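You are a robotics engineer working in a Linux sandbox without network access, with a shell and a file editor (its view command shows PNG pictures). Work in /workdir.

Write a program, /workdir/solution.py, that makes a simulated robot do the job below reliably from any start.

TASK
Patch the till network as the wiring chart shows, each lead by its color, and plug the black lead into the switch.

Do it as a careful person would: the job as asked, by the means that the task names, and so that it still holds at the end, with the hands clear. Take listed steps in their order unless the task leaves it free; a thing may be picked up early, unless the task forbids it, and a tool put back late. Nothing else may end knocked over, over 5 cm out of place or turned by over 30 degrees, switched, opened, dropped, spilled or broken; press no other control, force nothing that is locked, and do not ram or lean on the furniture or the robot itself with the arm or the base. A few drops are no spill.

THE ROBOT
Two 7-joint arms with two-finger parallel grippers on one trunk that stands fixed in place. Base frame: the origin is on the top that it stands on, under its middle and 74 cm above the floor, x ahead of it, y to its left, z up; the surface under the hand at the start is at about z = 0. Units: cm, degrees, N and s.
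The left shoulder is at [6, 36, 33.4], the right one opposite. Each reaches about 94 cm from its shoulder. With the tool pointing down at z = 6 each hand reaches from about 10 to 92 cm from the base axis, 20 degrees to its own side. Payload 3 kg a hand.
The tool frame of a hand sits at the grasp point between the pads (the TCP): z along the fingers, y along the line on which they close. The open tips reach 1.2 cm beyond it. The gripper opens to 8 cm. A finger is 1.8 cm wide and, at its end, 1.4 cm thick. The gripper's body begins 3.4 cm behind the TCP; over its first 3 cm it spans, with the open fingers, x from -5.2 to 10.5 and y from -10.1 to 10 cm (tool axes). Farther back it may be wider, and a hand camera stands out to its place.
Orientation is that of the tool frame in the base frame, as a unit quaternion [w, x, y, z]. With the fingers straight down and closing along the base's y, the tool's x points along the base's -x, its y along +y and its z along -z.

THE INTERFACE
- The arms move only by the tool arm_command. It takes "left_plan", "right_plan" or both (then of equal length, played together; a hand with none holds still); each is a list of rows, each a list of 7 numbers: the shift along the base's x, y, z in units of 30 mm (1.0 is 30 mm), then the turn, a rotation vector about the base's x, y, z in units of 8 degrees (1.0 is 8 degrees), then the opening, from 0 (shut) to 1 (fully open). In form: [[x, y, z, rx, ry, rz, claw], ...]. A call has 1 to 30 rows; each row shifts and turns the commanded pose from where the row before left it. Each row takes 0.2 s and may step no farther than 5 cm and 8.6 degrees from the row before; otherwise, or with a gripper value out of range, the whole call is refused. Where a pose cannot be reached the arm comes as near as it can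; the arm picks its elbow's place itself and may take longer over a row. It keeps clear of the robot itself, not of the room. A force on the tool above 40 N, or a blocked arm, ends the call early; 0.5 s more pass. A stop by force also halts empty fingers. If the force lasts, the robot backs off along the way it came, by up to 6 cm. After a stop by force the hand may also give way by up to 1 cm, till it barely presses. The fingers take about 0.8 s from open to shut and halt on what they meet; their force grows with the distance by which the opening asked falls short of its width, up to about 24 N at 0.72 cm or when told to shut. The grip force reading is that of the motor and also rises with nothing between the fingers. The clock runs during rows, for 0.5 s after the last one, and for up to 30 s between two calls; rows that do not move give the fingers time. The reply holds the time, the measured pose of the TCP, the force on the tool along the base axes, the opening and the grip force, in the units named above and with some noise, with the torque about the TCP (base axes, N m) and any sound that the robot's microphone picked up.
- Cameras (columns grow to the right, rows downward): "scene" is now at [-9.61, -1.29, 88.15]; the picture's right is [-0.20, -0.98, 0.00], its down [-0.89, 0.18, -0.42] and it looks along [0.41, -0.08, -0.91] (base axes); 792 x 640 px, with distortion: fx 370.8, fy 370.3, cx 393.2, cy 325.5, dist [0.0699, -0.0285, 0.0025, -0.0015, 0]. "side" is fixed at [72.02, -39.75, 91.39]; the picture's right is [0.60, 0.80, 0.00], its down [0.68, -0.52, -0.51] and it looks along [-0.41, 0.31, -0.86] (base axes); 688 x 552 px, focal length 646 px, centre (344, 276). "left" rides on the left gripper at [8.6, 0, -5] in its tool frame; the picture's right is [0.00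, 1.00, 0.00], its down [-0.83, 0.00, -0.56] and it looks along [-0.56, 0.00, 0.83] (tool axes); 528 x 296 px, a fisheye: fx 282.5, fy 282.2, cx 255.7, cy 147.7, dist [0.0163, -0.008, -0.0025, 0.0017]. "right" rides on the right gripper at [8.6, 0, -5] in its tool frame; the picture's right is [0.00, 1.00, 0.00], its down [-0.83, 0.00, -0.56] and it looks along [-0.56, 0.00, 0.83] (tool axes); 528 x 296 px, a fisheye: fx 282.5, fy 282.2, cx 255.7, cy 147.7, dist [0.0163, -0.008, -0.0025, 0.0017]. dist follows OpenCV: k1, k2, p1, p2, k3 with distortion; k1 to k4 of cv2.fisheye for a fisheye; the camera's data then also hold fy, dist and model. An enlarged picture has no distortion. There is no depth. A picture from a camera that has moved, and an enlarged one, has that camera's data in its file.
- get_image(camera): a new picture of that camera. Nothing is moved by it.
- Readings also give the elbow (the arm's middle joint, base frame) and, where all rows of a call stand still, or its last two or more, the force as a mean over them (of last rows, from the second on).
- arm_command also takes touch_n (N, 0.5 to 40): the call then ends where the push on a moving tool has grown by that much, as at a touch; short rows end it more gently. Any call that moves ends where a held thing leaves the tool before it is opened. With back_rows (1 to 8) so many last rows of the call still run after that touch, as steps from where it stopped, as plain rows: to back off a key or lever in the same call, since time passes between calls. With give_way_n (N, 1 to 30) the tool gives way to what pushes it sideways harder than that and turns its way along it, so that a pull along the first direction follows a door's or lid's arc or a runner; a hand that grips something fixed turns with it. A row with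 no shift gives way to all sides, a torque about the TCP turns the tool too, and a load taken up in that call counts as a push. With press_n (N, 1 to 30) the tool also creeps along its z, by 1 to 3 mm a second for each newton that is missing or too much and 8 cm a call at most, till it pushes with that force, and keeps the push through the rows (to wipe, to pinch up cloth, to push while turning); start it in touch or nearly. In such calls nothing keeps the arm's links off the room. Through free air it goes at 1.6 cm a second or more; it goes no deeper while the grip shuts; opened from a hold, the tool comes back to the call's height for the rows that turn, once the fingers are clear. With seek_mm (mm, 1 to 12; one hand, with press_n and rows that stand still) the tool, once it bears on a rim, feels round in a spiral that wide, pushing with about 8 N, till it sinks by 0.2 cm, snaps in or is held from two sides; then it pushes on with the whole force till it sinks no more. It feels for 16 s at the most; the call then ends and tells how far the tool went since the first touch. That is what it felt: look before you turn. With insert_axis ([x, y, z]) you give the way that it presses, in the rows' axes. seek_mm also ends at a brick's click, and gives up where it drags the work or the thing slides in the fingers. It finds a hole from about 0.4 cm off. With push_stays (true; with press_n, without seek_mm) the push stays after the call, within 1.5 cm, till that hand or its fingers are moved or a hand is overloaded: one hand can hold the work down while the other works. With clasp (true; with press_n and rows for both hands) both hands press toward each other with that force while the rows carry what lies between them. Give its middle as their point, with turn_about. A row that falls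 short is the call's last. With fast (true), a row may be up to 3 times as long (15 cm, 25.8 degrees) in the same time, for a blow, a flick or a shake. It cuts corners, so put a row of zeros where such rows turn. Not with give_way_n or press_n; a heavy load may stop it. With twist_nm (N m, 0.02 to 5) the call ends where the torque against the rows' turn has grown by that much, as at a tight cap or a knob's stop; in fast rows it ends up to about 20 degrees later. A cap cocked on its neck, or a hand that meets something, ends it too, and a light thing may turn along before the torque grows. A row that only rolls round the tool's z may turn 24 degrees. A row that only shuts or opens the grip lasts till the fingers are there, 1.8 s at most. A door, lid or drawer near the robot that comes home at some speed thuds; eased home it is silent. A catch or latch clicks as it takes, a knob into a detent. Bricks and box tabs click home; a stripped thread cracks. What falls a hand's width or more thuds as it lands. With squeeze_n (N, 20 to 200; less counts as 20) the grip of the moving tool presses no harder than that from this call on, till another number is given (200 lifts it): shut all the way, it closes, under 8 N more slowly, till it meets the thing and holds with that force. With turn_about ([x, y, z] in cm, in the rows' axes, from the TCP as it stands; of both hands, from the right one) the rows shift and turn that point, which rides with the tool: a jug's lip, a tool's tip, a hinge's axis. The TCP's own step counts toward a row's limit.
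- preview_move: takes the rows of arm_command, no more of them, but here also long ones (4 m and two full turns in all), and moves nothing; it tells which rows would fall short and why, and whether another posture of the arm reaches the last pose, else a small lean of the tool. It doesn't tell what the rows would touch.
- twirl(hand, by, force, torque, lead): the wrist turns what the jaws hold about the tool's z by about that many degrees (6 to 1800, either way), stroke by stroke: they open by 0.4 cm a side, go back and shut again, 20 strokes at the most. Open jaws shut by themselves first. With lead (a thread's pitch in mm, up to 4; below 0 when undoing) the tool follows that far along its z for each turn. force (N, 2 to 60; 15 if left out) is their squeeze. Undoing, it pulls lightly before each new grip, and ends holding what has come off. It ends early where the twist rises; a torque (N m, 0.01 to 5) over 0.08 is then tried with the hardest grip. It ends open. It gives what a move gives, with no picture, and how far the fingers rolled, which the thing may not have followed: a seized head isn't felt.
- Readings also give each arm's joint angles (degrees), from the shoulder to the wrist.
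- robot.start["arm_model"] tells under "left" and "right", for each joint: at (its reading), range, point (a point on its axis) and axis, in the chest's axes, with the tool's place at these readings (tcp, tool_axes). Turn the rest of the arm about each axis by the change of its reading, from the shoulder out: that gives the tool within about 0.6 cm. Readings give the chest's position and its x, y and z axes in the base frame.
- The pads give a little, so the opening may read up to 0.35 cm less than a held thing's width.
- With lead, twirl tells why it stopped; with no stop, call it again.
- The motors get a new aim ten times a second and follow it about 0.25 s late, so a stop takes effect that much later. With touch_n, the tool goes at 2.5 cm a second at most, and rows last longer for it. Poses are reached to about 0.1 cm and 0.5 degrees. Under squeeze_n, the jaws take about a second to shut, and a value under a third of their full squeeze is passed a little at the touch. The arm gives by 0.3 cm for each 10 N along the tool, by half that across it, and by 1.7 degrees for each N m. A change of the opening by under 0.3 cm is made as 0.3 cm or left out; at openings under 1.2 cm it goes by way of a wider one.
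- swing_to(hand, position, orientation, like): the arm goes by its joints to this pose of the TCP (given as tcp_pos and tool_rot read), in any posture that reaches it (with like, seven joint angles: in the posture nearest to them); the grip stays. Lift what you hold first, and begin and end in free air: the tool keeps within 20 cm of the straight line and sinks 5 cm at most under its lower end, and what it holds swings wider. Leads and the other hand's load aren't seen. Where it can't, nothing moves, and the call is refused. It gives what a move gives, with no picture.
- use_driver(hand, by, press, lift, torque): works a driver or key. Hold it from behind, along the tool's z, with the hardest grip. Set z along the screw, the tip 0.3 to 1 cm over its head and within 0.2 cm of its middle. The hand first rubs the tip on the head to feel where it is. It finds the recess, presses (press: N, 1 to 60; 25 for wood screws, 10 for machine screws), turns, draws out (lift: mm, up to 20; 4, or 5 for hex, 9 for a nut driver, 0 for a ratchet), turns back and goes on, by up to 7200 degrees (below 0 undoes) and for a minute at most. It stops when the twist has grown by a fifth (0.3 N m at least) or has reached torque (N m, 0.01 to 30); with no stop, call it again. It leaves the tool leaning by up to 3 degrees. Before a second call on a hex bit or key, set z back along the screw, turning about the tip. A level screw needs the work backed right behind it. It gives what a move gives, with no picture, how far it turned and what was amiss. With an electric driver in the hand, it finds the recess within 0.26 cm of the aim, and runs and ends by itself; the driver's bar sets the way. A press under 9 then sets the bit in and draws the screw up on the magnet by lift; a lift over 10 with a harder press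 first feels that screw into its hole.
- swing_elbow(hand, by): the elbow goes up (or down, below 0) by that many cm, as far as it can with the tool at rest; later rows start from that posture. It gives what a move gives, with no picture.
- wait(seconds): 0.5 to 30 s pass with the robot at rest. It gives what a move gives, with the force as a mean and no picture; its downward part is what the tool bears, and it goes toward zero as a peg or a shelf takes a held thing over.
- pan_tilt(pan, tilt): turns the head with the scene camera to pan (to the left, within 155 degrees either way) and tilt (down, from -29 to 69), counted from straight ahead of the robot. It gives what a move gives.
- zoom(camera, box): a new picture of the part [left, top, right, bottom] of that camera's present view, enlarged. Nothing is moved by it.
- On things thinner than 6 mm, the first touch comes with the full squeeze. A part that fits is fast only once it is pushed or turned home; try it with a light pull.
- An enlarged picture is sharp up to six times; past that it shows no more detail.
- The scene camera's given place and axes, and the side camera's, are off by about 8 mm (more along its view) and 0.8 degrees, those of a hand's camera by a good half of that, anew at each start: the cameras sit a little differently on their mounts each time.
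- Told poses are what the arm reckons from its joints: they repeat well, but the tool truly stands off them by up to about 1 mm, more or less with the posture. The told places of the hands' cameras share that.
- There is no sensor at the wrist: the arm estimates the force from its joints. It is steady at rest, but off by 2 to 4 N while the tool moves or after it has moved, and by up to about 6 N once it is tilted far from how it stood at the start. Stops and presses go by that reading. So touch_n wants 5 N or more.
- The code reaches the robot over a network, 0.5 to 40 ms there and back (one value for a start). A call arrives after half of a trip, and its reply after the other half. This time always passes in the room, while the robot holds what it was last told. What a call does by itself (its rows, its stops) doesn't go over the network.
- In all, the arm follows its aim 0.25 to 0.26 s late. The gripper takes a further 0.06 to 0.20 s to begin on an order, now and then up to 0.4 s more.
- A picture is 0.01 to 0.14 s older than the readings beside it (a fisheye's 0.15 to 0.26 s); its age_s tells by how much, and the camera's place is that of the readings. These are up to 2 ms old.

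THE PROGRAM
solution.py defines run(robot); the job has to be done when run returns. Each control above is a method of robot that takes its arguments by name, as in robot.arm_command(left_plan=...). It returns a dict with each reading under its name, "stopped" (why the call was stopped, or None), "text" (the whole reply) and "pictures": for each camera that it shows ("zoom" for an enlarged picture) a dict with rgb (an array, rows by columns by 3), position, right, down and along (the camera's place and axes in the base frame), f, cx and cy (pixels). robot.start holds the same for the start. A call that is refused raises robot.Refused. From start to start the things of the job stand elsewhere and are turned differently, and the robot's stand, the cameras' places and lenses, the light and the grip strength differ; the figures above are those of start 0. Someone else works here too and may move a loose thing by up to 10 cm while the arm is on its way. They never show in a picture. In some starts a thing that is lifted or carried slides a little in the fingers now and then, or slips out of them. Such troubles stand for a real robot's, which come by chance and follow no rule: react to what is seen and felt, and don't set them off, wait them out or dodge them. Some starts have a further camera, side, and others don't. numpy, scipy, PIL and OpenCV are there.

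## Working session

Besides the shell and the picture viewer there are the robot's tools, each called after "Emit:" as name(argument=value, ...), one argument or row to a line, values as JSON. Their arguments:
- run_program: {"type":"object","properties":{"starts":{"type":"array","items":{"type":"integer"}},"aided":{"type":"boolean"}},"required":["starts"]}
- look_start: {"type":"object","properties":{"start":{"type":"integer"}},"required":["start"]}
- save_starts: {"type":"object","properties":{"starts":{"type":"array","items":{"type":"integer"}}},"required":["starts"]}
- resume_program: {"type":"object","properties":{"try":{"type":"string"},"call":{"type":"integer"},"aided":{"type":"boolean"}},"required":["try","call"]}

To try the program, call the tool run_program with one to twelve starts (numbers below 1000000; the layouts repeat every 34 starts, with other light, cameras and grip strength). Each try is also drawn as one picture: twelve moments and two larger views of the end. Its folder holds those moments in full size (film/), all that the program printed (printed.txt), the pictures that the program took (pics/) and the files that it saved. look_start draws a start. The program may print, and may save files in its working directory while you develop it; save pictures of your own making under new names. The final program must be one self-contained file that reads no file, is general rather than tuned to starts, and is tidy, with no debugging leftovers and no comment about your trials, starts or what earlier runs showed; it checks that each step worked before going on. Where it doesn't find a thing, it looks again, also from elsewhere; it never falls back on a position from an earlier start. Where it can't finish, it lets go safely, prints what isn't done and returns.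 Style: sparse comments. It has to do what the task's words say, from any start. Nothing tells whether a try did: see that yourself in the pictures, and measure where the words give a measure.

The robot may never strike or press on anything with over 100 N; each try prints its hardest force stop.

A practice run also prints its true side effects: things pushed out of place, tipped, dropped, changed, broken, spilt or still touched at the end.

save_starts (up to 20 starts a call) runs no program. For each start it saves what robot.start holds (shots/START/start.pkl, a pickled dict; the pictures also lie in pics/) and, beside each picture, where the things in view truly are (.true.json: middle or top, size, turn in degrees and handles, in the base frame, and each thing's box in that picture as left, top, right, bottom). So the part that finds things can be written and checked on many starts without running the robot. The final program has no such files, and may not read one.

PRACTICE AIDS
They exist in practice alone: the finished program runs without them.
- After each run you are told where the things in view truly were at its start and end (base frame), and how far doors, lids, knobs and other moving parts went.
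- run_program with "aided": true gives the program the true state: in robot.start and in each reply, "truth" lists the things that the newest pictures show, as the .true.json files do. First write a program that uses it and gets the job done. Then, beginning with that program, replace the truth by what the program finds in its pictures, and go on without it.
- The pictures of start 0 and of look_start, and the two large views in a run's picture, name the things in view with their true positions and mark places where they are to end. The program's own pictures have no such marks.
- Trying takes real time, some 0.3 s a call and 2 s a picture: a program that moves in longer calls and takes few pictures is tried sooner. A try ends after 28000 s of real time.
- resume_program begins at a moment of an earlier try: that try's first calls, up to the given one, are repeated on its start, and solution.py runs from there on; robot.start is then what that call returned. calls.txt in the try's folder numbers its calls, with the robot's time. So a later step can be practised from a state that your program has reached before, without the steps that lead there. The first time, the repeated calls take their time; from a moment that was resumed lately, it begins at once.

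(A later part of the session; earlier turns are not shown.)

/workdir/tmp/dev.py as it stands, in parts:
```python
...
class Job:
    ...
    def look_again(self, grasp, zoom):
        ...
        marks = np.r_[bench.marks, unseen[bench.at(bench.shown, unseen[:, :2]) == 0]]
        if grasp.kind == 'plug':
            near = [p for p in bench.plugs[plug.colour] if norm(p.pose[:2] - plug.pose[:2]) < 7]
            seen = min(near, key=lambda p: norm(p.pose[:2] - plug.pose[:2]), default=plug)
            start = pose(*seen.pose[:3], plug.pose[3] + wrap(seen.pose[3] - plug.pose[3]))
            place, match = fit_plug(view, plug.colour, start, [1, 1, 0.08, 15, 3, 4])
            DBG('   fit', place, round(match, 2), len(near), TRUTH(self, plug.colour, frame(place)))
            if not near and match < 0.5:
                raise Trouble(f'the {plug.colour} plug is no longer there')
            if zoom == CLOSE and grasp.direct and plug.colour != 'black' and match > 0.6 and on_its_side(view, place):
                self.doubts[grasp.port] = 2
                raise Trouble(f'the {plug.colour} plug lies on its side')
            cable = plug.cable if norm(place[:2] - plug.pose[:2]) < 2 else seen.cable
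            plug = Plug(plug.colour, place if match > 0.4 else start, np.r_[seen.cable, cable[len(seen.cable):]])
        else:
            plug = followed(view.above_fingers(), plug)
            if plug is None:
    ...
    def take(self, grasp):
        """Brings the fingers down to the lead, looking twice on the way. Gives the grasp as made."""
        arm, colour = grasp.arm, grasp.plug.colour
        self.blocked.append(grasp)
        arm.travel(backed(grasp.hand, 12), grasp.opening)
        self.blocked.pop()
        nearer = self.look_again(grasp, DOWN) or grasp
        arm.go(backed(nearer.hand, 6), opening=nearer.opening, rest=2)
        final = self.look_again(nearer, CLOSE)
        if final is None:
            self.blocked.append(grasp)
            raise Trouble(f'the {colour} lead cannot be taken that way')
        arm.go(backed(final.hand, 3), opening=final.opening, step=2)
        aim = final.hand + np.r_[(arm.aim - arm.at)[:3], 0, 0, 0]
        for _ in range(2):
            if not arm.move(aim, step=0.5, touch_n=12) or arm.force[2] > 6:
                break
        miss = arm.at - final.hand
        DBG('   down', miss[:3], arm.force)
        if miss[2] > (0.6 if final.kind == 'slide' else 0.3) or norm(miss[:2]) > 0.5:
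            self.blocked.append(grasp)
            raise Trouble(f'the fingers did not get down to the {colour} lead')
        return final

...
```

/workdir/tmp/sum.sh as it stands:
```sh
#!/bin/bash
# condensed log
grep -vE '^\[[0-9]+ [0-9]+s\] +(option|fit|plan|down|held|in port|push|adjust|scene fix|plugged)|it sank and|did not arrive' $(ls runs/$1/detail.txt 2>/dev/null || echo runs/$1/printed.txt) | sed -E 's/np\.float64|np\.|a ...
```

Emit:
run_program(
  starts=[1037,1041,1033,1035,1036,1043,1044,1045,1046,1047,1048,1049],
)

```text
start 1037: the program ran to its end; ended at 981 s after 507 calls; force stops 0; side effects: none; picture: runs/039_start1037/film.png
truly, at the start (base frame, cm): yellow patch lead middle [34.6, -7.7, 0.5]; yellow plug middle [37.9, 15.5, 0.7], turned 3.0 degrees; yellow plug middle [27.6, -30.4, 0.7], turned 165.0 degrees; green patch lead middle [15.0, -13.5, 0.3]; green plug middle [9.9, 9.8, 0.7], turned 12.0 degrees; green plug middle [20.0, -36.9, 0.7], turned -168.0 degrees; red patch lead middle [34.5, -3.6, 0.3]; red plug middle [29.6, 19.7, 0.7], turned 4.0 degrees; red plug middle [38.3, -27.1, 0.7], turned 178.0 degrees; black power lead middle [30.3, -39.8, 0.6]; black plug middle [33.9, -35.4, 0.7], turned -72.0 degrees; wiring chart middle [60.9, -10.6, 13.3], turned -90.0 degrees; faucet lever middle [38.6, -50.2, 0.8], turned 0.0 degrees; red valve cartridge middle [35.8, -58.0, 2.7], turned -70.0 degrees; chrome spout nut middle [43.6, -58.0, 0.6], turned -90.0 degrees; blue index button middle [28.0, -58.0, 0.6], turned -90.0 degrees
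truly, at the end (base frame, cm): yellow patch lead middle [29.4, 0.7, 2.2]; yellow plug middle [38.8, 17.0, 3.4], turned 92.0 degrees; yellow plug middle [38.9, -15.7, 3.4], turned 88.0 degrees; green patch lead middle [26.7, 2.1, 1.9]; green plug middle [38.9, 12.7, 3.4], turned -90.0 degrees; green plug middle [38.8, -7.3, 3.4], turned -90.0 degrees; red patch lead middle [29.2, -4.1, 1.8]; red plug middle [38.9, 8.3, 3.4], turned -89.0 degrees; red plug middle [38.9, -19.9, 3.4], turned -91.0 degrees; black power lead middle [31.1, -31.5, 1.4]; black plug middle [38.7, -25.7, 3.4], turned -90.0 degrees; red valve cartridge middle [35.8, -58.0, 2.7], turned -70.0 degrees; chrome valve cover middle [43.6, -65.5, 1.6], turned -90.0 degrees; bonnet nut middle [35.8, -65.5, 0.8], turned -90.0 degrees; rubber valve seat middle [28.0, -65.5, 0.8], turned -90.0 degrees; blue index button middle [28.0, -58.0, 0.6], turned -90.0 degrees
truly, parts that move: line laser power switch turns from 0 (shut) to 50 (open) degrees: -0 at the start, -0 to -0 on the way, -0 at the end
All leads are plugged in as the chart shows.
real 1105 cpu 86 calls 508

start 1041: the program ran to its end; ended at 684 s after 371 calls; force stops 0; side effects: none; picture: runs/039_start1041/film.png
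truly, at the start (base frame, cm): yellow patch lead middle [26.8, -0.4, 0.5]; yellow plug middle [31.8, 22.7, 0.7], turned -6.0 degrees; yellow plug middle [21.4, -23.6, 0.7], turned 174.0 degrees; green patch lead middle [13.7, 0.5, 0.3]; green plug middle [18.1, 24.0, 0.7], turned -11.0 degrees; green plug middle [9.3, -23.0, 0.7], turned 169.0 degrees; red patch lead middle [28.1, 4.3, 0.3]; red plug middle [25.5, 28.1, 0.7], turned 1.0 degrees; red plug middle [30.6, -19.5, 0.7], turned -179.0 degrees; black power lead middle [24.8, -35.5, 0.6]; black plug middle [26.6, -30.8, 0.7], turned -69.0 degrees; wiring chart middle [57.1, -2.6, 13.3], turned -89.0 degrees; chrome spout nut middle [38.6, -53.0, 0.6], turned -90.0 degrees; faucet lever middle [33.6, -45.2, 0.8], turned 0.0 degrees; chrome valve cover middle [38.6, -60.5, 1.6], turned -90.0 degrees; red valve cartridge middle [30.8, -53.0, 2.7], turned -70.0 degrees
truly, at the end (base frame, cm): yellow patch lead middle [24.6, 5.5, 1.6]; yellow plug middle [33.9, 22.1, 3.4], turned -88.0 degrees; yellow plug middle [33.9, -10.7, 3.4], turned -92.0 degrees; green patch lead middle [21.7, 7.3, 1.7]; green plug middle [33.9, 17.7, 3.4], turned -90.0 degrees; green plug middle [33.9, -2.3, 3.4], turned -90.0 degrees; red patch lead middle [25.1, -3.2, 2.0]; red plug middle [33.9, 13.3, 3.4], turned -90.0 degrees; red plug middle [33.9, -14.9, 3.4], turned -91.0 degrees; black power lead middle [26.0, -26.5, 1.6]; black plug middle [33.7, -20.7, 3.4], turned -90.0 degrees; chrome valve cover middle [38.6, -60.5, 1.6], turned -90.0 degrees; bonnet nut middle [30.8, -60.5, 0.8], turned -90.0 degrees; red valve cartridge middle [30.8, -53.0, 2.7], turned -70.0 degrees; chrome spout nut middle [38.6, -53.0, 0.6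], turned -90.0 degrees; rubber valve seat middle [23.0, -60.5, 0.8], turned -90.0 degrees
truly, parts that move: line laser power switch turns from 0 (shut) to 50 (open) degrees: -0 at the start, -0 to -0 on the way, -0 at the end
All leads are plugged in as the chart shows.
real 739 cpu 52 calls 372

start 1033: the program ran to its end; ended at 1007 s after 517 calls; force stops 0; side effects: none; picture: runs/039_start1033/film.png
truly, at the start (base frame, cm): yellow patch lead middle [34.8, 18.6, 0.3]; yellow plug middle [36.9, 42.4, 0.7], turned -5.0 degrees; yellow plug middle [32.6, -5.2, 0.7], turned 175.0 degrees; green patch lead middle [21.6, -0.4, 0.3]; green plug middle [23.1, 23.4, 0.7], turned -4.0 degrees; green plug middle [19.9, -24.3, 0.7], turned 176.0 degrees; red patch lead middle [27.4, 0.8, 0.3]; red plug middle [31.2, 24.4, 0.7], turned -9.0 degrees; red plug middle [23.6, -22.8, 0.7], turned 171.0 degrees; black power lead middle [30.5, -28.8, 0.6]; black plug middle [35.3, -24.2, 0.7], turned -76.0 degrees; wiring chart middle [61.4, 5.3, 13.3], turned -87.0 degrees; faucet lever middle [38.6, -40.2, 0.8], turned 0.0 degrees; chrome spout nut middle [43.6, -48.0, 0.6], turned -90.0 degrees; red valve cartridge middle [35.8, -48.0, 2.7], turned -70.0 degrees; chrome valve cover middle [43.6, -55.5, 1.6], turned -90.0 degrees
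truly, at the end (base frame, cm): yellow patch lead middle [30.4, 9.7, 2.2]; yellow plug middle [38.9, 27.0, 3.4], turned -88.0 degrees; yellow plug middle [38.9, -5.7, 3.4], turned -92.0 degrees; green patch lead middle [26.7, 12.3, 1.7]; green plug middle [38.9, 22.7, 3.4], turned -90.0 degrees; green plug middle [38.9, 2.7, 3.4], turned -90.0 degrees; red patch lead middle [28.1, 4.1, 1.7]; red plug middle [38.9, 18.3, 3.4], turned -90.0 degrees; red plug middle [38.8, -9.9, 3.4], turned -91.0 degrees; black power lead middle [31.1, -21.7, 1.4]; black plug middle [38.7, -15.7, 3.4], turned -90.0 degrees; chrome valve cover middle [43.6, -55.5, 1.6], turned -90.0 degrees; bonnet nut middle [35.8, -55.5, 0.8], turned -90.0 degrees; swing spout middle [24.5, -77.8, 3.5], turned 0.0 degrees; rubber valve seat middle [28.0, -55.5, 0.8], turned -90.0 degrees; white bearing ring middle [26.0, -62.5, 0.4], turned -90.0 degrees
truly, parts that move: line laser power switch turns from 0 (shut) to 50 (open) degrees: -0 at the start, -0 to -0 on the way, -0 at the end
All leads are plugged in as the chart shows.
real 1163 cpu 85 calls 518

start 1035: the program ran to its end; ended at 1759 s after 913 calls; force stops 0; side effects: none; picture: runs/039_start1035/film.png
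truly, at the start (base frame, cm): yellow patch lead middle [36.0, 13.0, 0.3]; yellow plug middle [35.9, 36.9, 0.7], turned 0.0 degrees; yellow plug middle [36.1, -10.9, 0.7], turned -180.0 degrees; green patch lead middle [20.7, 3.1, 0.3]; green plug middle [18.9, 26.9, 0.7], turned 4.0 degrees; green plug middle [22.4, -20.8, 0.7], turned -176.0 degrees; red patch lead middle [31.6, 15.7, 0.3]; red plug middle [32.7, 39.6, 0.7], turned -3.0 degrees; red plug middle [30.4, -8.1, 0.7], turned 177.0 degrees; black power lead middle [30.4, -28.4, 0.6]; black plug middle [34.5, -22.2, 0.7], turned -69.0 degrees; wiring chart middle [61.7, 6.3, 13.3], turned -88.0 degrees; faucet lever middle [38.6, -40.2, 0.8], turned 0.0 degrees; chrome spout nut middle [43.6, -48.0, 0.6], turned -90.0 degrees
truly, at the end (base frame, cm): yellow patch lead middle [29.6, 10.4, 1.4]; yellow plug middle [38.9, 27.1, 3.4], turned -88.0 degrees; yellow plug middle [38.9, -5.7, 3.4], turned -92.0 degrees; green patch lead middle [30.6, 16.0, 3.1]; green plug middle [38.9, 22.7, 3.4], turned -89.0 degrees; green plug middle [38.8, 2.7, 3.4], turned -92.0 degrees; red patch lead middle [28.1, 3.9, 1.6]; red plug middle [38.9, 18.3, 3.4], turned -89.0 degrees; red plug middle [38.9, -9.9, 3.4], turned -91.0 degrees; black power lead middle [31.1, -22.0, 1.4]; black plug middle [38.7, -15.7, 3.4], turned -90.0 degrees; chrome valve cover middle [43.6, -55.5, 1.6], turned -90.0 degrees; bonnet nut middle [35.8, -55.5, 0.8], turned -90.0 degrees; swing spout middle [24.5, -77.8, 3.5], turned 0.0 degrees; rubber valve seat middle [28.0, -55.5, 0.8], turned -90.0 degrees; white bearing ring middle [26.0, -62.5, 0.4], turned -90.0 degrees
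truly, parts that move: line laser power switch turns from 0 (shut) to 50 (open) degrees: -0 at the start, -0 to -0 on the way, -0 at the end
All leads are plugged in as the chart shows.
real 2015 cpu 120 calls 914

start 1036: the program ran to its end; ended at 1243 s after 674 calls; force stops 0; side effects: none; picture: runs/039_start1036/film.png
truly, at the start (base frame, cm): yellow patch lead middle [31.7, 21.4, 0.3]; yellow plug middle [25.6, 44.4, 0.7], turned 19.0 degrees; yellow plug middle [35.9, -2.1, 0.7], turned -171.0 degrees; green patch lead middle [22.3, 5.9, 0.3]; green plug middle [27.6, 29.1, 0.7], turned -10.0 degrees; green plug middle [15.7, -17.1, 0.7], turned 164.0 degrees; red patch lead middle [32.6, 12.5, 0.5]; red plug middle [36.2, 35.9, 0.7], turned -2.0 degrees; red plug middle [26.7, -10.6, 0.7], turned 168.0 degrees; black power lead middle [29.1, -18.1, 0.6]; black plug middle [31.8, -12.2, 0.7], turned -75.0 degrees; wiring chart middle [61.6, 12.7, 13.3], turned -89.0 degrees; faucet lever middle [38.6, -30.2, 0.8], turned 0.0 degrees; chrome spout nut middle [43.6, -38.0, 0.6], turned -90.0 degrees; red valve cartridge middle [35.8, -38.0, 2.7], turned -70.0 degrees; chrome valve cover middle [43.6, -45.5, 1.6], turned -90.0 degrees
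truly, at the end (base frame, cm): yellow patch lead middle [30.3, 19.9, 2.1]; yellow plug middle [38.9, 37.1, 3.4], turned -88.0 degrees; yellow plug middle [38.9, 4.3, 3.4], turned -90.0 degrees; green patch lead middle [26.8, 23.0, 2.2]; green plug middle [38.9, 32.7, 3.4], turned 90.0 degrees; green plug middle [38.9, 12.7, 3.4], turned 90.0 degrees; red patch lead middle [28.0, 14.1, 1.7]; red plug middle [38.9, 28.3, 3.4], turned -89.0 degrees; red plug middle [38.9, 0.1, 3.4], turned -92.0 degrees; black power lead middle [31.1, -11.8, 1.4]; black plug middle [38.7, -5.7, 3.4], turned -92.0 degrees; swing spout middle [24.5, -67.8, 3.5], turned 0.0 degrees; faucet leaflet middle [60.4, -68.0, 13.3], turned -90.0 degrees; white bearing ring middle [26.0, -52.5, 0.4], turned -90.0 degrees; chrome valve cover middle [43.6, -45.5, 1.6], turned -90.0 degrees; bonnet nut middle [35.8, -45.5, 0.8], turned -90.0 degrees
truly, parts that move: line laser power switch turns from 0 (shut) to 50 (open) degrees: -0 at the start, -0 to -0 on the way, -0 at the end
All leads are plugged in as the chart shows.
real 1392 cpu 118 calls 675

start 1043: the program ran to its end; ended at 586 s after 311 calls; force stops 0; side effects: none; picture: runs/039_start1043/film.png
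truly, at the start (base frame, cm): yellow patch lead middle [21.9, 3.4, 0.3]; yellow plug middle [16.5, 26.7, 0.7], turned 10.0 degrees; yellow plug middle [28.3, -19.7, 0.7], turned -167.0 degrees; green patch lead middle [23.8, 4.3, 0.5]; green plug middle [24.1, 27.8, 0.7], turned 9.0 degrees; green plug middle [20.7, -19.3, 0.7], turned 174.0 degrees; red patch lead middle [35.8, 17.4, 0.3]; red plug middle [36.3, 41.3, 0.7], turned -1.0 degrees; red plug middle [35.2, -6.5, 0.7], turned 179.0 degrees; black power lead middle [30.1, -28.7, 0.6]; black plug middle [33.8, -23.3, 0.7], turned -75.0 degrees; wiring chart middle [60.6, 6.7, 13.3], turned -89.0 degrees; faucet lever middle [38.6, -40.2, 0.8], turned 0.0 degrees; chrome spout nut middle [43.6, -48.0, 0.6], turned -90.0 degrees; red valve cartridge middle [35.8, -48.0, 2.7], turned -70.0 degrees; blue index button middle [28.0, -48.0, 0.6], turned -90.0 degrees
truly, at the end (base frame, cm): yellow patch lead middle [29.4, 10.2, 1.6]; yellow plug middle [38.9, 27.1, 3.4], turned -88.0 degrees; yellow plug middle [38.8, -5.7, 3.4], turned -92.0 degrees; green patch lead middle [28.3, 9.9, 1.7]; green plug middle [38.9, 22.7, 3.4], turned -91.0 degrees; green plug middle [38.9, 2.7, 3.4], turned -90.0 degrees; red patch lead middle [28.8, 6.0, 2.0]; red plug middle [38.9, 18.3, 3.4], turned -91.0 degrees; red plug middle [38.9, -9.9, 3.4], turned -91.0 degrees; black power lead middle [31.1, -21.9, 1.4]; black plug middle [38.7, -15.7, 3.4], turned -90.0 degrees; chrome valve cover middle [43.6, -55.5, 1.6], turned -90.0 degrees; bonnet nut middle [35.8, -55.5, 0.8], turned -90.0 degrees; swing spout middle [24.5, -77.8, 3.5], turned 0.0 degrees; rubber valve seat middle [28.0, -55.5, 0.8], turned -90.0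 degrees; white bearing ring middle [26.0, -62.5, 0.4], turned -90.0 degrees
All leads are plugged in as the chart shows.
real 727 cpu 48 calls 312

start 1044: the program ran to its end; ended at 1070 s after 574 calls; force stops 0; side effects: none; picture: runs/039_start1044/film.png
truly, at the start (base frame, cm): yellow patch lead middle [36.5, 8.0, 0.5]; yellow plug middle [32.7, 31.2, 0.7], turned 18.0 degrees; yellow plug middle [36.8, -15.9, 0.7], turned -178.0 degrees; green patch lead middle [20.3, 2.7, 0.3]; green plug middle [19.6, 26.6, 0.7], turned 2.0 degrees; green plug middle [20.9, -21.2, 0.7], turned -178.0 degrees; red patch lead middle [35.0, 16.4, 0.3]; red plug middle [39.9, 39.6, 0.7], turned -5.0 degrees; red plug middle [29.4, -6.7, 0.7], turned 169.0 degrees; black power lead middle [29.8, -30.7, 0.6]; black plug middle [32.1, -26.9, 0.7], turned -76.0 degrees; faucet lever middle [38.6, -40.2, 0.8], turned 0.0 degrees; wiring chart middle [61.3, 3.3, 13.3], turned -87.0 degrees; chrome spout nut middle [43.6, -48.0, 0.6], turned -90.0 degrees; red valve cartridge middle [35.8, -48.0, 2.7], turned -70.0 degrees; chrome valve cover middle [43.6, -55.5, 1.6], turned -90.0 degrees
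truly, at the end (base frame, cm): yellow patch lead middle [29.6, 9.9, 2.0]; yellow plug middle [38.8, 27.0, 3.4], turned -87.0 degrees; yellow plug middle [38.9, -5.7, 3.4], turned -91.0 degrees; green patch lead middle [27.7, 12.8, 2.6]; green plug middle [38.9, 22.7, 3.4], turned -90.0 degrees; green plug middle [38.9, 2.7, 3.4], turned -91.0 degrees; red patch lead middle [28.7, 5.8, 1.6]; red plug middle [38.9, 18.3, 3.4], turned -90.0 degrees; red plug middle [38.9, -9.9, 3.4], turned -91.0 degrees; black power lead middle [31.1, -21.5, 1.5]; black plug middle [38.7, -15.7, 3.4], turned -90.0 degrees; chrome valve cover middle [43.6, -55.5, 1.6], turned -90.0 degrees; bonnet nut middle [35.8, -55.5, 0.8], turned -90.0 degrees; swing spout middle [24.5, -77.8, 3.5], turned 0.0 degrees; rubber valve seat middle [28.0, -55.5, 0.8], turned -90.0 degrees; white bearing ring middle [26.0, -62.5, 0.4], turned -90.0 degrees
truly, parts that move: line laser power switch turns from 0 (shut) to 50 (open) degrees: -0 at the start, -0 to -0 on the way, -0 at the end
All leads are plugged in as the chart shows.
real 1227 cpu 77 calls 575

start 1045: the program ran to its end; ended at 712 s after 385 calls; force stops 0; side effects: none; picture: runs/039_start1045/film.png
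truly, at the start (base frame, cm): yellow patch lead middle [22.2, -3.0, 0.3]; yellow plug middle [24.5, 20.6, 0.7], turned 1.0 degrees; yellow plug middle [19.9, -26.6, 0.7], turned 179.0 degrees; green patch lead middle [23.2, 3.6, 0.5]; green plug middle [20.2, 27.3, 0.7], turned 1.0 degrees; green plug middle [25.6, -20.2, 0.7], turned -179.0 degrees; red patch lead middle [31.7, 10.8, 0.3]; red plug middle [28.6, 34.5, 0.7], turned 7.0 degrees; red plug middle [34.7, -12.9, 0.7], turned -173.0 degrees; black power lead middle [30.9, -31.0, 0.6]; black plug middle [33.9, -26.0, 0.7], turned -62.0 degrees; wiring chart middle [61.0, 2.2, 13.3], turned -92.0 degrees; faucet lever middle [38.6, -40.2, 0.8], turned 0.0 degrees; chrome spout nut middle [43.6, -48.0, 0.6], turned -90.0 degrees; red valve cartridge middle [35.8, -48.0, 2.7], turned -70.0 degrees; chrome valve cover middle [43.6, -55.5, 1.6], turned -90.0 degrees
truly, at the end (base frame, cm): yellow patch lead middle [29.4, 10.7, 2.4]; yellow plug middle [38.9, 27.1, 3.4], turned -89.0 degrees; yellow plug middle [38.9, -5.7, 3.4], turned -90.0 degrees; green patch lead middle [26.8, 12.0, 1.5]; green plug middle [38.9, 22.7, 3.4], turned -90.0 degrees; green plug middle [38.9, 2.7, 3.4], turned -90.0 degrees; red patch lead middle [28.2, 4.0, 1.6]; red plug middle [38.9, 18.3, 3.4], turned -90.0 degrees; red plug middle [38.9, -9.9, 3.4], turned -91.0 degrees; black power lead middle [31.1, -21.5, 1.4]; black plug middle [38.7, -15.7, 3.4], turned -90.0 degrees; chrome valve cover middle [43.6, -55.5, 1.6], turned -90.0 degrees; bonnet nut middle [35.8, -55.5, 0.8], turned -90.0 degrees; swing spout middle [24.5, -77.8, 3.5], turned 0.0 degrees; rubber valve seat middle [28.0, -55.5, 0.8], turned -90.0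 degrees; white bearing ring middle [26.0, -62.5, 0.4], turned -90.0 degrees
All leads are plugged in as the chart shows.
real 866 cpu 54 calls 386

start 1046: the program ran to its end; ended at 657 s after 348 calls; force stops 0; side effects: none; picture: runs/039_start1046/film.png
truly, at the start (base frame, cm): yellow patch lead middle [32.9, 9.8, 0.3]; yellow plug middle [26.7, 32.9, 0.7], turned 11.0 degrees; yellow plug middle [36.9, -13.7, 0.7], turned -179.0 degrees; green patch lead middle [16.9, -1.2, 0.3]; green plug middle [11.2, 22.0, 0.7], turned 14.0 degrees; green plug middle [22.4, -24.4, 0.7], turned -166.0 degrees; red patch lead middle [31.5, 4.9, 0.5]; red plug middle [34.1, 28.2, 0.7], turned 4.0 degrees; red plug middle [25.1, -18.1, 0.7], turned 165.0 degrees; black power lead middle [30.3, -27.9, 0.6]; black plug middle [34.3, -20.6, 0.7], turned -62.0 degrees; wiring chart middle [60.9, -6.7, 13.3], turned -91.0 degrees; faucet lever middle [38.6, -40.2, 0.8], turned 0.0 degrees; chrome spout nut middle [43.6, -48.0, 0.6], turned -90.0 degrees; red valve cartridge middle [35.8, -48.0, 2.7], turned -70.0 degrees; line laser power switch middle [98.4, -31.0, 44.4], turned to -0.0 degrees (shut 0.0, open 50.0)
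truly, at the end (base frame, cm): yellow patch lead middle [29.5, 10.5, 1.6]; yellow plug middle [38.9, 27.1, 3.4], turned -88.0 degrees; yellow plug middle [38.9, -5.7, 3.4], turned -92.0 degrees; green patch lead middle [26.7, 12.2, 1.7]; green plug middle [38.9, 22.7, 3.4], turned -90.0 degrees; green plug middle [38.8, 2.7, 3.4], turned -89.0 degrees; red patch lead middle [29.8, 2.1, 2.1]; red plug middle [38.9, 18.3, 3.4], turned -91.0 degrees; red plug middle [38.8, -9.9, 3.4], turned -92.0 degrees; black power lead middle [31.1, -21.9, 1.4]; black plug middle [38.7, -15.7, 3.4], turned -91.0 degrees; chrome valve cover middle [43.6, -55.5, 1.6], turned -90.0 degrees; bonnet nut middle [35.8, -55.5, 0.8], turned -90.0 degrees; swing spout middle [24.5, -77.8, 3.5], turned 0.0 degrees; rubber valve seat middle [28.0, -55.5, 0.8], turned -90.0 degrees; white bearing ring middle [26.0, -62.5, 0.4], turned -90.0 degrees
truly, parts that move: line laser power switch turns from 0 (shut) to 50 (open) degrees: -0 at the start, -0 to -0 on the way, -0 at the end
All leads are plugged in as the chart shows.
real 725 cpu 53 calls 349

start 1047: the program ran to its end; ended at 4767 s after 2331 calls; force stops 4, the hardest at 59 N; side effects: none; picture: runs/039_start1047/film.png
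truly, at the start (base frame, cm): yellow patch lead middle [29.9, 27.3, 0.5]; yellow plug middle [28.8, 51.2, 0.7], turned 0.0 degrees; yellow plug middle [32.0, 3.5, 0.7], turned -176.0 degrees; green patch lead middle [23.6, 27.8, 0.3]; green plug middle [23.2, 51.7, 0.7], turned 1.0 degrees; green plug middle [23.8, 3.9, 0.7], turned -179.0 degrees; red patch lead middle [29.4, 20.2, 0.4]; red plug middle [30.8, 44.0, 0.7], turned -5.0 degrees; red plug middle [29.5, -3.7, 0.7], turned -178.0 degrees; black power lead middle [25.1, -16.4, 0.6]; black plug middle [30.0, -9.6, 0.7], turned -73.0 degrees; wiring chart middle [56.7, 13.5, 13.3], turned -90.0 degrees; faucet lever middle [33.6, -30.2, 0.8], turned 0.0 degrees
truly, at the end (base frame, cm): yellow patch lead middle [24.2, 10.5, 2.0]; yellow plug middle [19.7, 30.4, 1.0], turned 15.0 degrees; yellow plug middle [33.8, 4.2, 3.4], turned -88.0 degrees; green patch lead middle [25.5, 29.0, 1.1]; green plug middle [30.7, 51.4, 0.7], turned -20.0 degrees; green plug middle [33.7, 12.8, 3.4], turned -93.0 degrees; red patch lead middle [26.7, 11.2, 2.4]; red plug middle [33.9, 28.3, 3.4], turned -88.0 degrees; red plug middle [33.8, 0.1, 3.4], turned -92.0 degrees; black power lead middle [24.1, -15.3, 0.6]; black plug middle [28.6, -9.6, 0.7], turned -84.0 degrees; faucet leaflet middle [55.4, -68.0, 13.3], turned -90.0 degrees; swing spout middle [19.5, -67.8, 3.5], turned 0.0 degrees; chrome valve cover middle [38.6, -45.5, 1.6], turned -90.0 degrees; bonnet nut middle [30.8, -45.5, 0.8], turned -90.0 degrees; white bearing ring middle [21.0, -52.5, 0.4], turned -90.0 degrees
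truly, parts that move: line laser power switch turns from 0 (shut) to 50 (open) degrees: -0 at the start, -0 to -0 on the way, -0 at the end; line laser pendulum lock turns from 0 (shut) to 50 (open) degrees: -0 at the start, -0 to -0 on the way, -0 at the end
Not done: yellow in TILL, green in PRINTER, black in POWER
real 5175 cpu 424 calls 2332

start 1048: the program ran to its end; ended at 483 s after 270 calls; force stops 0; side effects: none; picture: runs/039_start1048/film.png
truly, at the start (base frame, cm): yellow patch lead middle [21.3, 1.2, 0.5]; yellow plug middle [12.2, 22.3, 0.7], turned 35.0 degrees; yellow plug middle [19.1, -21.4, 0.7], turned 153.0 degrees; green patch lead middle [15.3, -0.6, 0.3]; green plug middle [20.5, 22.7, 0.7], turned -11.0 degrees; green plug middle [11.3, -24.1, 0.7], turned 171.0 degrees; red patch lead middle [30.3, 11.8, 0.3]; red plug middle [32.4, 35.6, 0.7], turned -5.0 degrees; red plug middle [28.0, -12.0, 0.7], turned 175.0 degrees; black power lead middle [30.8, -31.3, 0.6]; black plug middle [33.5, -26.6, 0.7], turned -64.0 degrees; wiring chart middle [61.4, 2.0, 13.3], turned -90.0 degrees; faucet lever middle [38.6, -40.2, 0.8], turned 0.0 degrees; chrome spout nut middle [43.6, -48.0, 0.6], turned -90.0 degrees; red valve cartridge middle [35.8, -48.0, 2.7], turned -70.0 degrees; chrome valve cover middle [43.6, -55.5, 1.6], turned -90.0 degrees
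truly, at the end (base frame, cm): yellow patch lead middle [29.5, 10.6, 2.3]; yellow plug middle [38.9, 27.1, 3.4], turned -89.0 degrees; yellow plug middle [38.9, -5.7, 3.4], turned -91.0 degrees; green patch lead middle [26.7, 12.1, 1.6]; green plug middle [38.9, 22.7, 3.4], turned -90.0 degrees; green plug middle [38.9, 2.7, 3.4], turned -90.0 degrees; red patch lead middle [28.1, 4.0, 1.6]; red plug middle [38.9, 18.3, 3.4], turned -90.0 degrees; red plug middle [38.9, -9.9, 3.4], turned -91.0 degrees; black power lead middle [31.1, -21.5, 1.4]; black plug middle [38.7, -15.7, 3.4], turned -90.0 degrees; chrome valve cover middle [43.6, -55.5, 1.6], turned -90.0 degrees; bonnet nut middle [35.8, -55.5, 0.8], turned -90.0 degrees; swing spout middle [24.5, -77.8, 3.5], turned 0.0 degrees; rubber valve seat middle [28.0, -55.5, 0.8], turned -90.0 degrees; white bearing ring middle [26.0, -62.5, 0.4], turned -90.0 degrees
truly, parts that move: line laser power switch turns from 0 (shut) to 50 (open) degrees: -0 at the start, -0 to -0 on the way, -0 at the end
All leads are plugged in as the chart shows.
real 566 cpu 36 calls 271

start 1049: the program ran to its end; ended at 731 s after 388 calls; force stops 1, the hardest at 40 N; side effects: none; picture: runs/039_start1049/film.png
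truly, at the start (base frame, cm): yellow patch lead middle [29.1, -1.0, 0.5]; yellow plug middle [16.0, 17.8, 0.7], turned 49.0 degrees; yellow plug middle [33.1, -23.9, 0.7], turned 178.0 degrees; green patch lead middle [21.9, -10.2, 0.4]; green plug middle [30.7, 11.7, 1.2], turned -34.0 degrees; green plug middle [19.0, -33.7, 0.7], turned 177.0 degrees; red patch lead middle [27.2, -4.2, 0.3]; red plug middle [29.2, 19.1, 0.7], turned 7.0 degrees; red plug middle [21.4, -27.3, 0.7], turned 167.0 degrees; black power lead middle [29.9, -33.2, 0.6]; black plug middle [33.8, -27.7, 0.7], turned -76.0 degrees; wiring chart middle [61.6, -3.1, 13.3], turned -88.0 degrees; chrome spout nut middle [43.6, -53.0, 0.6], turned -90.0 degrees; red valve cartridge middle [35.8, -53.0, 2.7], turned -70.0 degrees; chrome valve cover middle [43.6, -60.5, 1.6], turned -90.0 degrees; faucet lever middle [38.6, -45.2, 0.8], turned 0.0 degrees
truly, at the end (base frame, cm): yellow patch lead middle [29.5, 5.6, 1.7]; yellow plug middle [38.9, 22.1, 3.4], turned -88.0 degrees; yellow plug middle [38.9, -10.7, 3.4], turned -92.0 degrees; green patch lead middle [26.8, 7.1, 1.6]; green plug middle [38.9, 17.7, 3.4], turned -90.0 degrees; green plug middle [38.9, -2.3, 3.4], turned -89.0 degrees; red patch lead middle [28.0, -1.1, 2.1]; red plug middle [38.9, 13.3, 3.4], turned -88.0 degrees; red plug middle [38.9, -14.9, 3.4], turned -90.0 degrees; black power lead middle [31.1, -27.0, 1.4]; black plug middle [38.7, -20.7, 3.4], turned -90.0 degrees; chrome valve cover middle [43.6, -60.5, 1.6], turned -90.0 degrees; bonnet nut middle [35.8, -60.5, 0.8], turned -90.0 degrees; red valve cartridge middle [35.8, -53.0, 2.7], turned -70.0 degrees; rubber valve seat middle [28.0, -60.5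, 0.8], turned -90.0 degrees; white bearing ring middle [26.0, -67.5, 0.4], turned -90.0 degrees
truly, parts that move: line laser power switch turns from 0 (shut) to 50 (open) degrees: -0 at the start, -0 to -0 on the way, -0 at the end
All leads are plugged in as the chart shows.
real 811 cpu 58 calls 389
```

```bash
cd /workdir && cp -r src tmp/src_v12 && tmp/sum.sh 039_start1047 105 | grep -v "destinations\|snagged\|width\|pulls\|slid \|changed by as much" | sed -E 's/ 0\. 0\.\]/]/; s/ hand\)//; s/cannot be taken that way/CANT/; s/is no longer there/GONE/' | head -95
```

```text
[50 83s] DO yellow 0 plug left [ -6. 13. 1. -90. 7. 0.] False
[77 153s] DO yellow 0 plug right [-18. -28. 1. 142.] True
[98 212s] depth 0.615 pitch 0 False [ 1.11 0.01 0.34 0.13 -0.39 0.34] [-9.1 1.3 7.4] []
[107 238s] depth 0.615 pitch 0 False [ 1.11 -0.01 0.8 0.53 -1.7 0.57] [-11.7 6.7 -2.5] []
 # 116  8 (right: the force on the tool passed its limit at 40 N 
[116 256s] depth 0.652 pitch 0 False [ 1.15 0.03 0.07 -1.7 -3. -1. ] [-1.8 -4.5 2.5] []
the yellow plug does not go into TILL
[131 291s] DO red 7 slide left [ -6. -30. 1. 0.] False
[149 331s] DO red 7 cable left [-10. -28. 2. -99. -12. 5.] False
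[174 378s] DO red 7 cable right [-10. -31. 1. 231.] False
[200 428s] DO red 7 plug left [ -21. -40. 1. -154.] True
[221 464s] depth 0.719 pitch 0 False [ 1.22 -0.04 0.02 -0.6 0.2 0.45] [-2.1 -3.1 -0.3] []
[230 482s] depth 1.074 pitch 0 True [ 1.57 0. 0.38 0.01 -0.05 0.82] [ 0.4 -0.7 -0.8] []
[235 501s] DO red 2 slide right [-6. -5. 1. 0.] False
[259 559s] DO yellow 6 plug left [-12. -40. 1. -85.] True
[280 593s] depth 0.474 pitch 0 False [ 0.97 -0.04 0.24 -0.86 0.28 0.88] [-1.4 -3.1 -3.5] []
[286 609s] depth 0.482 pitch 0 False [ 0.98 -0.06 0.53 -0.81 -0.16 -0.03] [-3. -2.3 -2. ] []
[292 622s] depth 0.47 pitch 0 False [ 0.97 -0.06 -0.05 -0.67 -1.85 0.84] [-2.5 -2.7 -1.1] []
the yellow plug does not go into PORT 3
[305 653s] DO red 2 cable right [-12. -30. 1. 120.] False
[329 699s] DO red 2 plug right [-11. -15. 2. 58.] True
[350 731s] depth 1.35 pitch 0 True [ 1.85 0.05 0.03 0.29 -1.12 -0.32] [-0.7 1.5 1.2] []
[360 765s] DO yellow 6 plug left [-19. -42. 2. -93. 0. -5.] True
[381 799s] depth 1.15 pitch 0 True [ 1.65 -0.06 0.09 -0.59 -1.42 0.86] [-4.1 -1.9 -0.9] []
[391 834s] DO green 4 plug left [-15. -29. 2. -96.] True
[412 866s] depth 1.084 pitch 0 True [ 1.58 -0.04 0.28 -0.49 -4.62 -0.25] [-4.5 -1.4 0.3] []
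[422 901s] DO yellow 0 cable left [ -9. -32. 1. -23.] False
[465 974s] DO yellow 0 cable right [-13. -26. 1. 86.] False
[494 1030s] DO yellow 0 cable right [-13. -36. 1. 78.] False
[522 1082s] DO yellow 0 cable left [ -12. -35. 1. -120.] False
[550 1136s] DO yellow 0 cable right [-13. -40. 1. 98.] False
[578 1188s] DO yellow 0 cable right [-12. -37. 1. 246.] False
 # 590  1 (right: the force on the tool passed its limit at 59 N 
[606 1246s] DO yellow 0 cable right [-11. -37. 1. 67.] False
[634 1298s] DO yellow 0 cable left [ -11. -41. 1. -247.] False
[662 1352s] DO yellow 0 cable left [-12. -39. 1. -97.] False
[690 1405s] DO yellow 0 cable right [-10. -43. 1. 149.] False
[718 1459s] DO yellow 0 cable right [-11. -35. 1. 63.] False
[746 1511s] DO yellow 0 cable left [-11. -42. 1. -45.] False
[777 1565s] DO yellow 0 cable right [-11. -40. 1. 90.] False
[805 1616s] DO yellow 0 cable right [-10. -36. 1. 242.] False
[833 1670s] DO yellow 0 cable right [-10. -36. 1. 61.] False
the fingers did not get down to the yellow lead
[854 1718s] DO yellow 0 cable left [ -10. -43. 1. -219.] False
[882 1772s] DO yellow 0 cable left [ -11. -37. 1. -110.] False
[910 1825s] DO yellow 0 cable right [-11. -40. 1. 91.] False
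[938 1878s] DO yellow 0 cable right [-10. -43. 1. -12.] False
[966 1932s] DO yellow 0 cable left [-11. -40. 1. -85.] False
[994 1984s] DO yellow 0 cable right [-10. -43. 1. 148.] False
[1022 2043s] DO green 1 plug left [-12. 13. 2. 76. -20. 0.] False
[1050 2106s] DO green 1 plug left [ -5. 13. 1. -105. 7. 0.] False
[1078 2169s] DO green 1 plug left [ -5. 13. 1. 75. -10. 0.] False
[1101 2211s] DO green 1 cable right [ -6. -23. 1. 165. -12. 0.] False
 # 1114  6 (right: the force on the tool passed its limit at 40 N 
[1125 2252s] DO green 1 cable right [ -5. -24. 1. -11. 12. 0.] False
[1153 2302s] DO green 1 plug left [ -5. 13. 1. -111. 7. 0.] False
[1181 2362s] DO green 1 plug left [ -5. 13. 1. 78. -10. 0.] False
[1209 2419s] DO green 1 plug left [ -4. 13. 1. -105. 7. 0.] False
[1237 2482s] DO green 1 plug left [ -5. 13. 1. 76. -10. 0.] False
[1265 2539s] DO green 1 cable left [ -5. 10. 1. 76. -12. 0.] False
[1293 2596s] DO green 1 plug left [ -4. 13. 1. -102. 7. 0.] False
[1321 2660s] DO green 1 plug left [ -5. 14. 1. 76. -10. 0.] False
[1349 2717s] DO green 1 cable left [ -5. 9. 1. -105. 12. 0.] False
 # 1359  7 (left: the force on the tool passed its limit at 40 N 
[1378 2780s] DO green 1 plug left [ -5. 12. 1. -105. 7. 0.] False
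[1415 2844s] DO green 1 plug left [ -4. 13. 1. 73. -10. 0.] False
[1443 2906s] DO green 1 plug left [ -7. 13. 1. -99. 7. 0.] False
[1462 2947s] DO green 1 plug left [ -7. 13. 1. 81. -10. 0.] False
[1490 3003s] DO green 1 cable left [ -6. 10. 1. 76. -12. 0.] False
[1518 3060s] DO green 1 plug left [-4. 13. 1. 77.] False
[1546 3119s] DO green 1 cable left [ -6. 9. 1. -103. 12. 0.] False
[1574 3182s] DO green 1 plug left [ -7. 14. 1. 82. -10. 0.] False
[1602 3237s] DO green 1 plug left [ -5. 13. 1. -104. 7. 0.] False
[1630 3301s] DO green 1 plug left [ -6. 11. 1. 60. -10. 0.] False
[1658 3357s] DO green 1 plug left [ -5. 11. 1. -110. 7. 0.] False
[1686 3425s] DO green 1 cable left [ -6. 8. 1. 68. -12. 0.] False
[1714 3482s] DO green 1 plug left [ -5. 13. 1. 73. -10. 0.] False
[1742 3541s] DO green 1 plug left [ -7. 13. 1. -102. 7. 0.] False
[1776 3604s] DO green 1 plug left [ -5. 11. 1. 64. -10. 0.] False
[1804 3658s] DO green 1 plug left [ -5. 11. 1. -114. 7. 0.] False
[1832 3720s] DO green 1 plug left [ -5. 11. 1. -116. 7. 0.] False
[1860 3781s] DO green 1 plug left [ -5. 11. 1. 65. -10. 0.] False
[1888 3836s] DO green 1 plug left [ -5. 11. 1. -116. 7. 0.] False
[1916 3897s] DO green 1 plug left [ -5. 11. 1. 64. -10. 0.] False
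[1944 3952s] DO green 1 cable left [ -6. 7. 2. 68. -25. 0.] False
[1972 4010s] DO green 1 cable left [ -6. 9. 1. -108. 12. 0.] False
[2000 4072s] DO green 1 plug left [ -3. 13. 1. -112.] False
[2029 4139s] DO green 1 plug left [ -5. 11. 1. 66. -10. 0.] False
[2057 4195s] DO green 1 plug left [ -5. 11. 1. -115. 7. 0.] False
[2085 4257s] DO green 1 plug left [ -5. 11. 1. 66. -10. 0.] False
[2113 4312s] DO green 1 plug left [ -5. 11. 1. -113. 7. 0.] False
[2141 4373s] DO green 1 cable left [ -6. 8. 2. 66. -25. 0.] False
[2169 4429s] DO green 1 plug left [ -5. 13. 1. 75. -10. 0.] False
[2197 4486s] DO green 1 plug left [ -4. 13. 1. -104. 7. 0.] False
[2225 4547s] DO green 1 cable left [ -5. 10. 1. 76. -12. 0.] False
```

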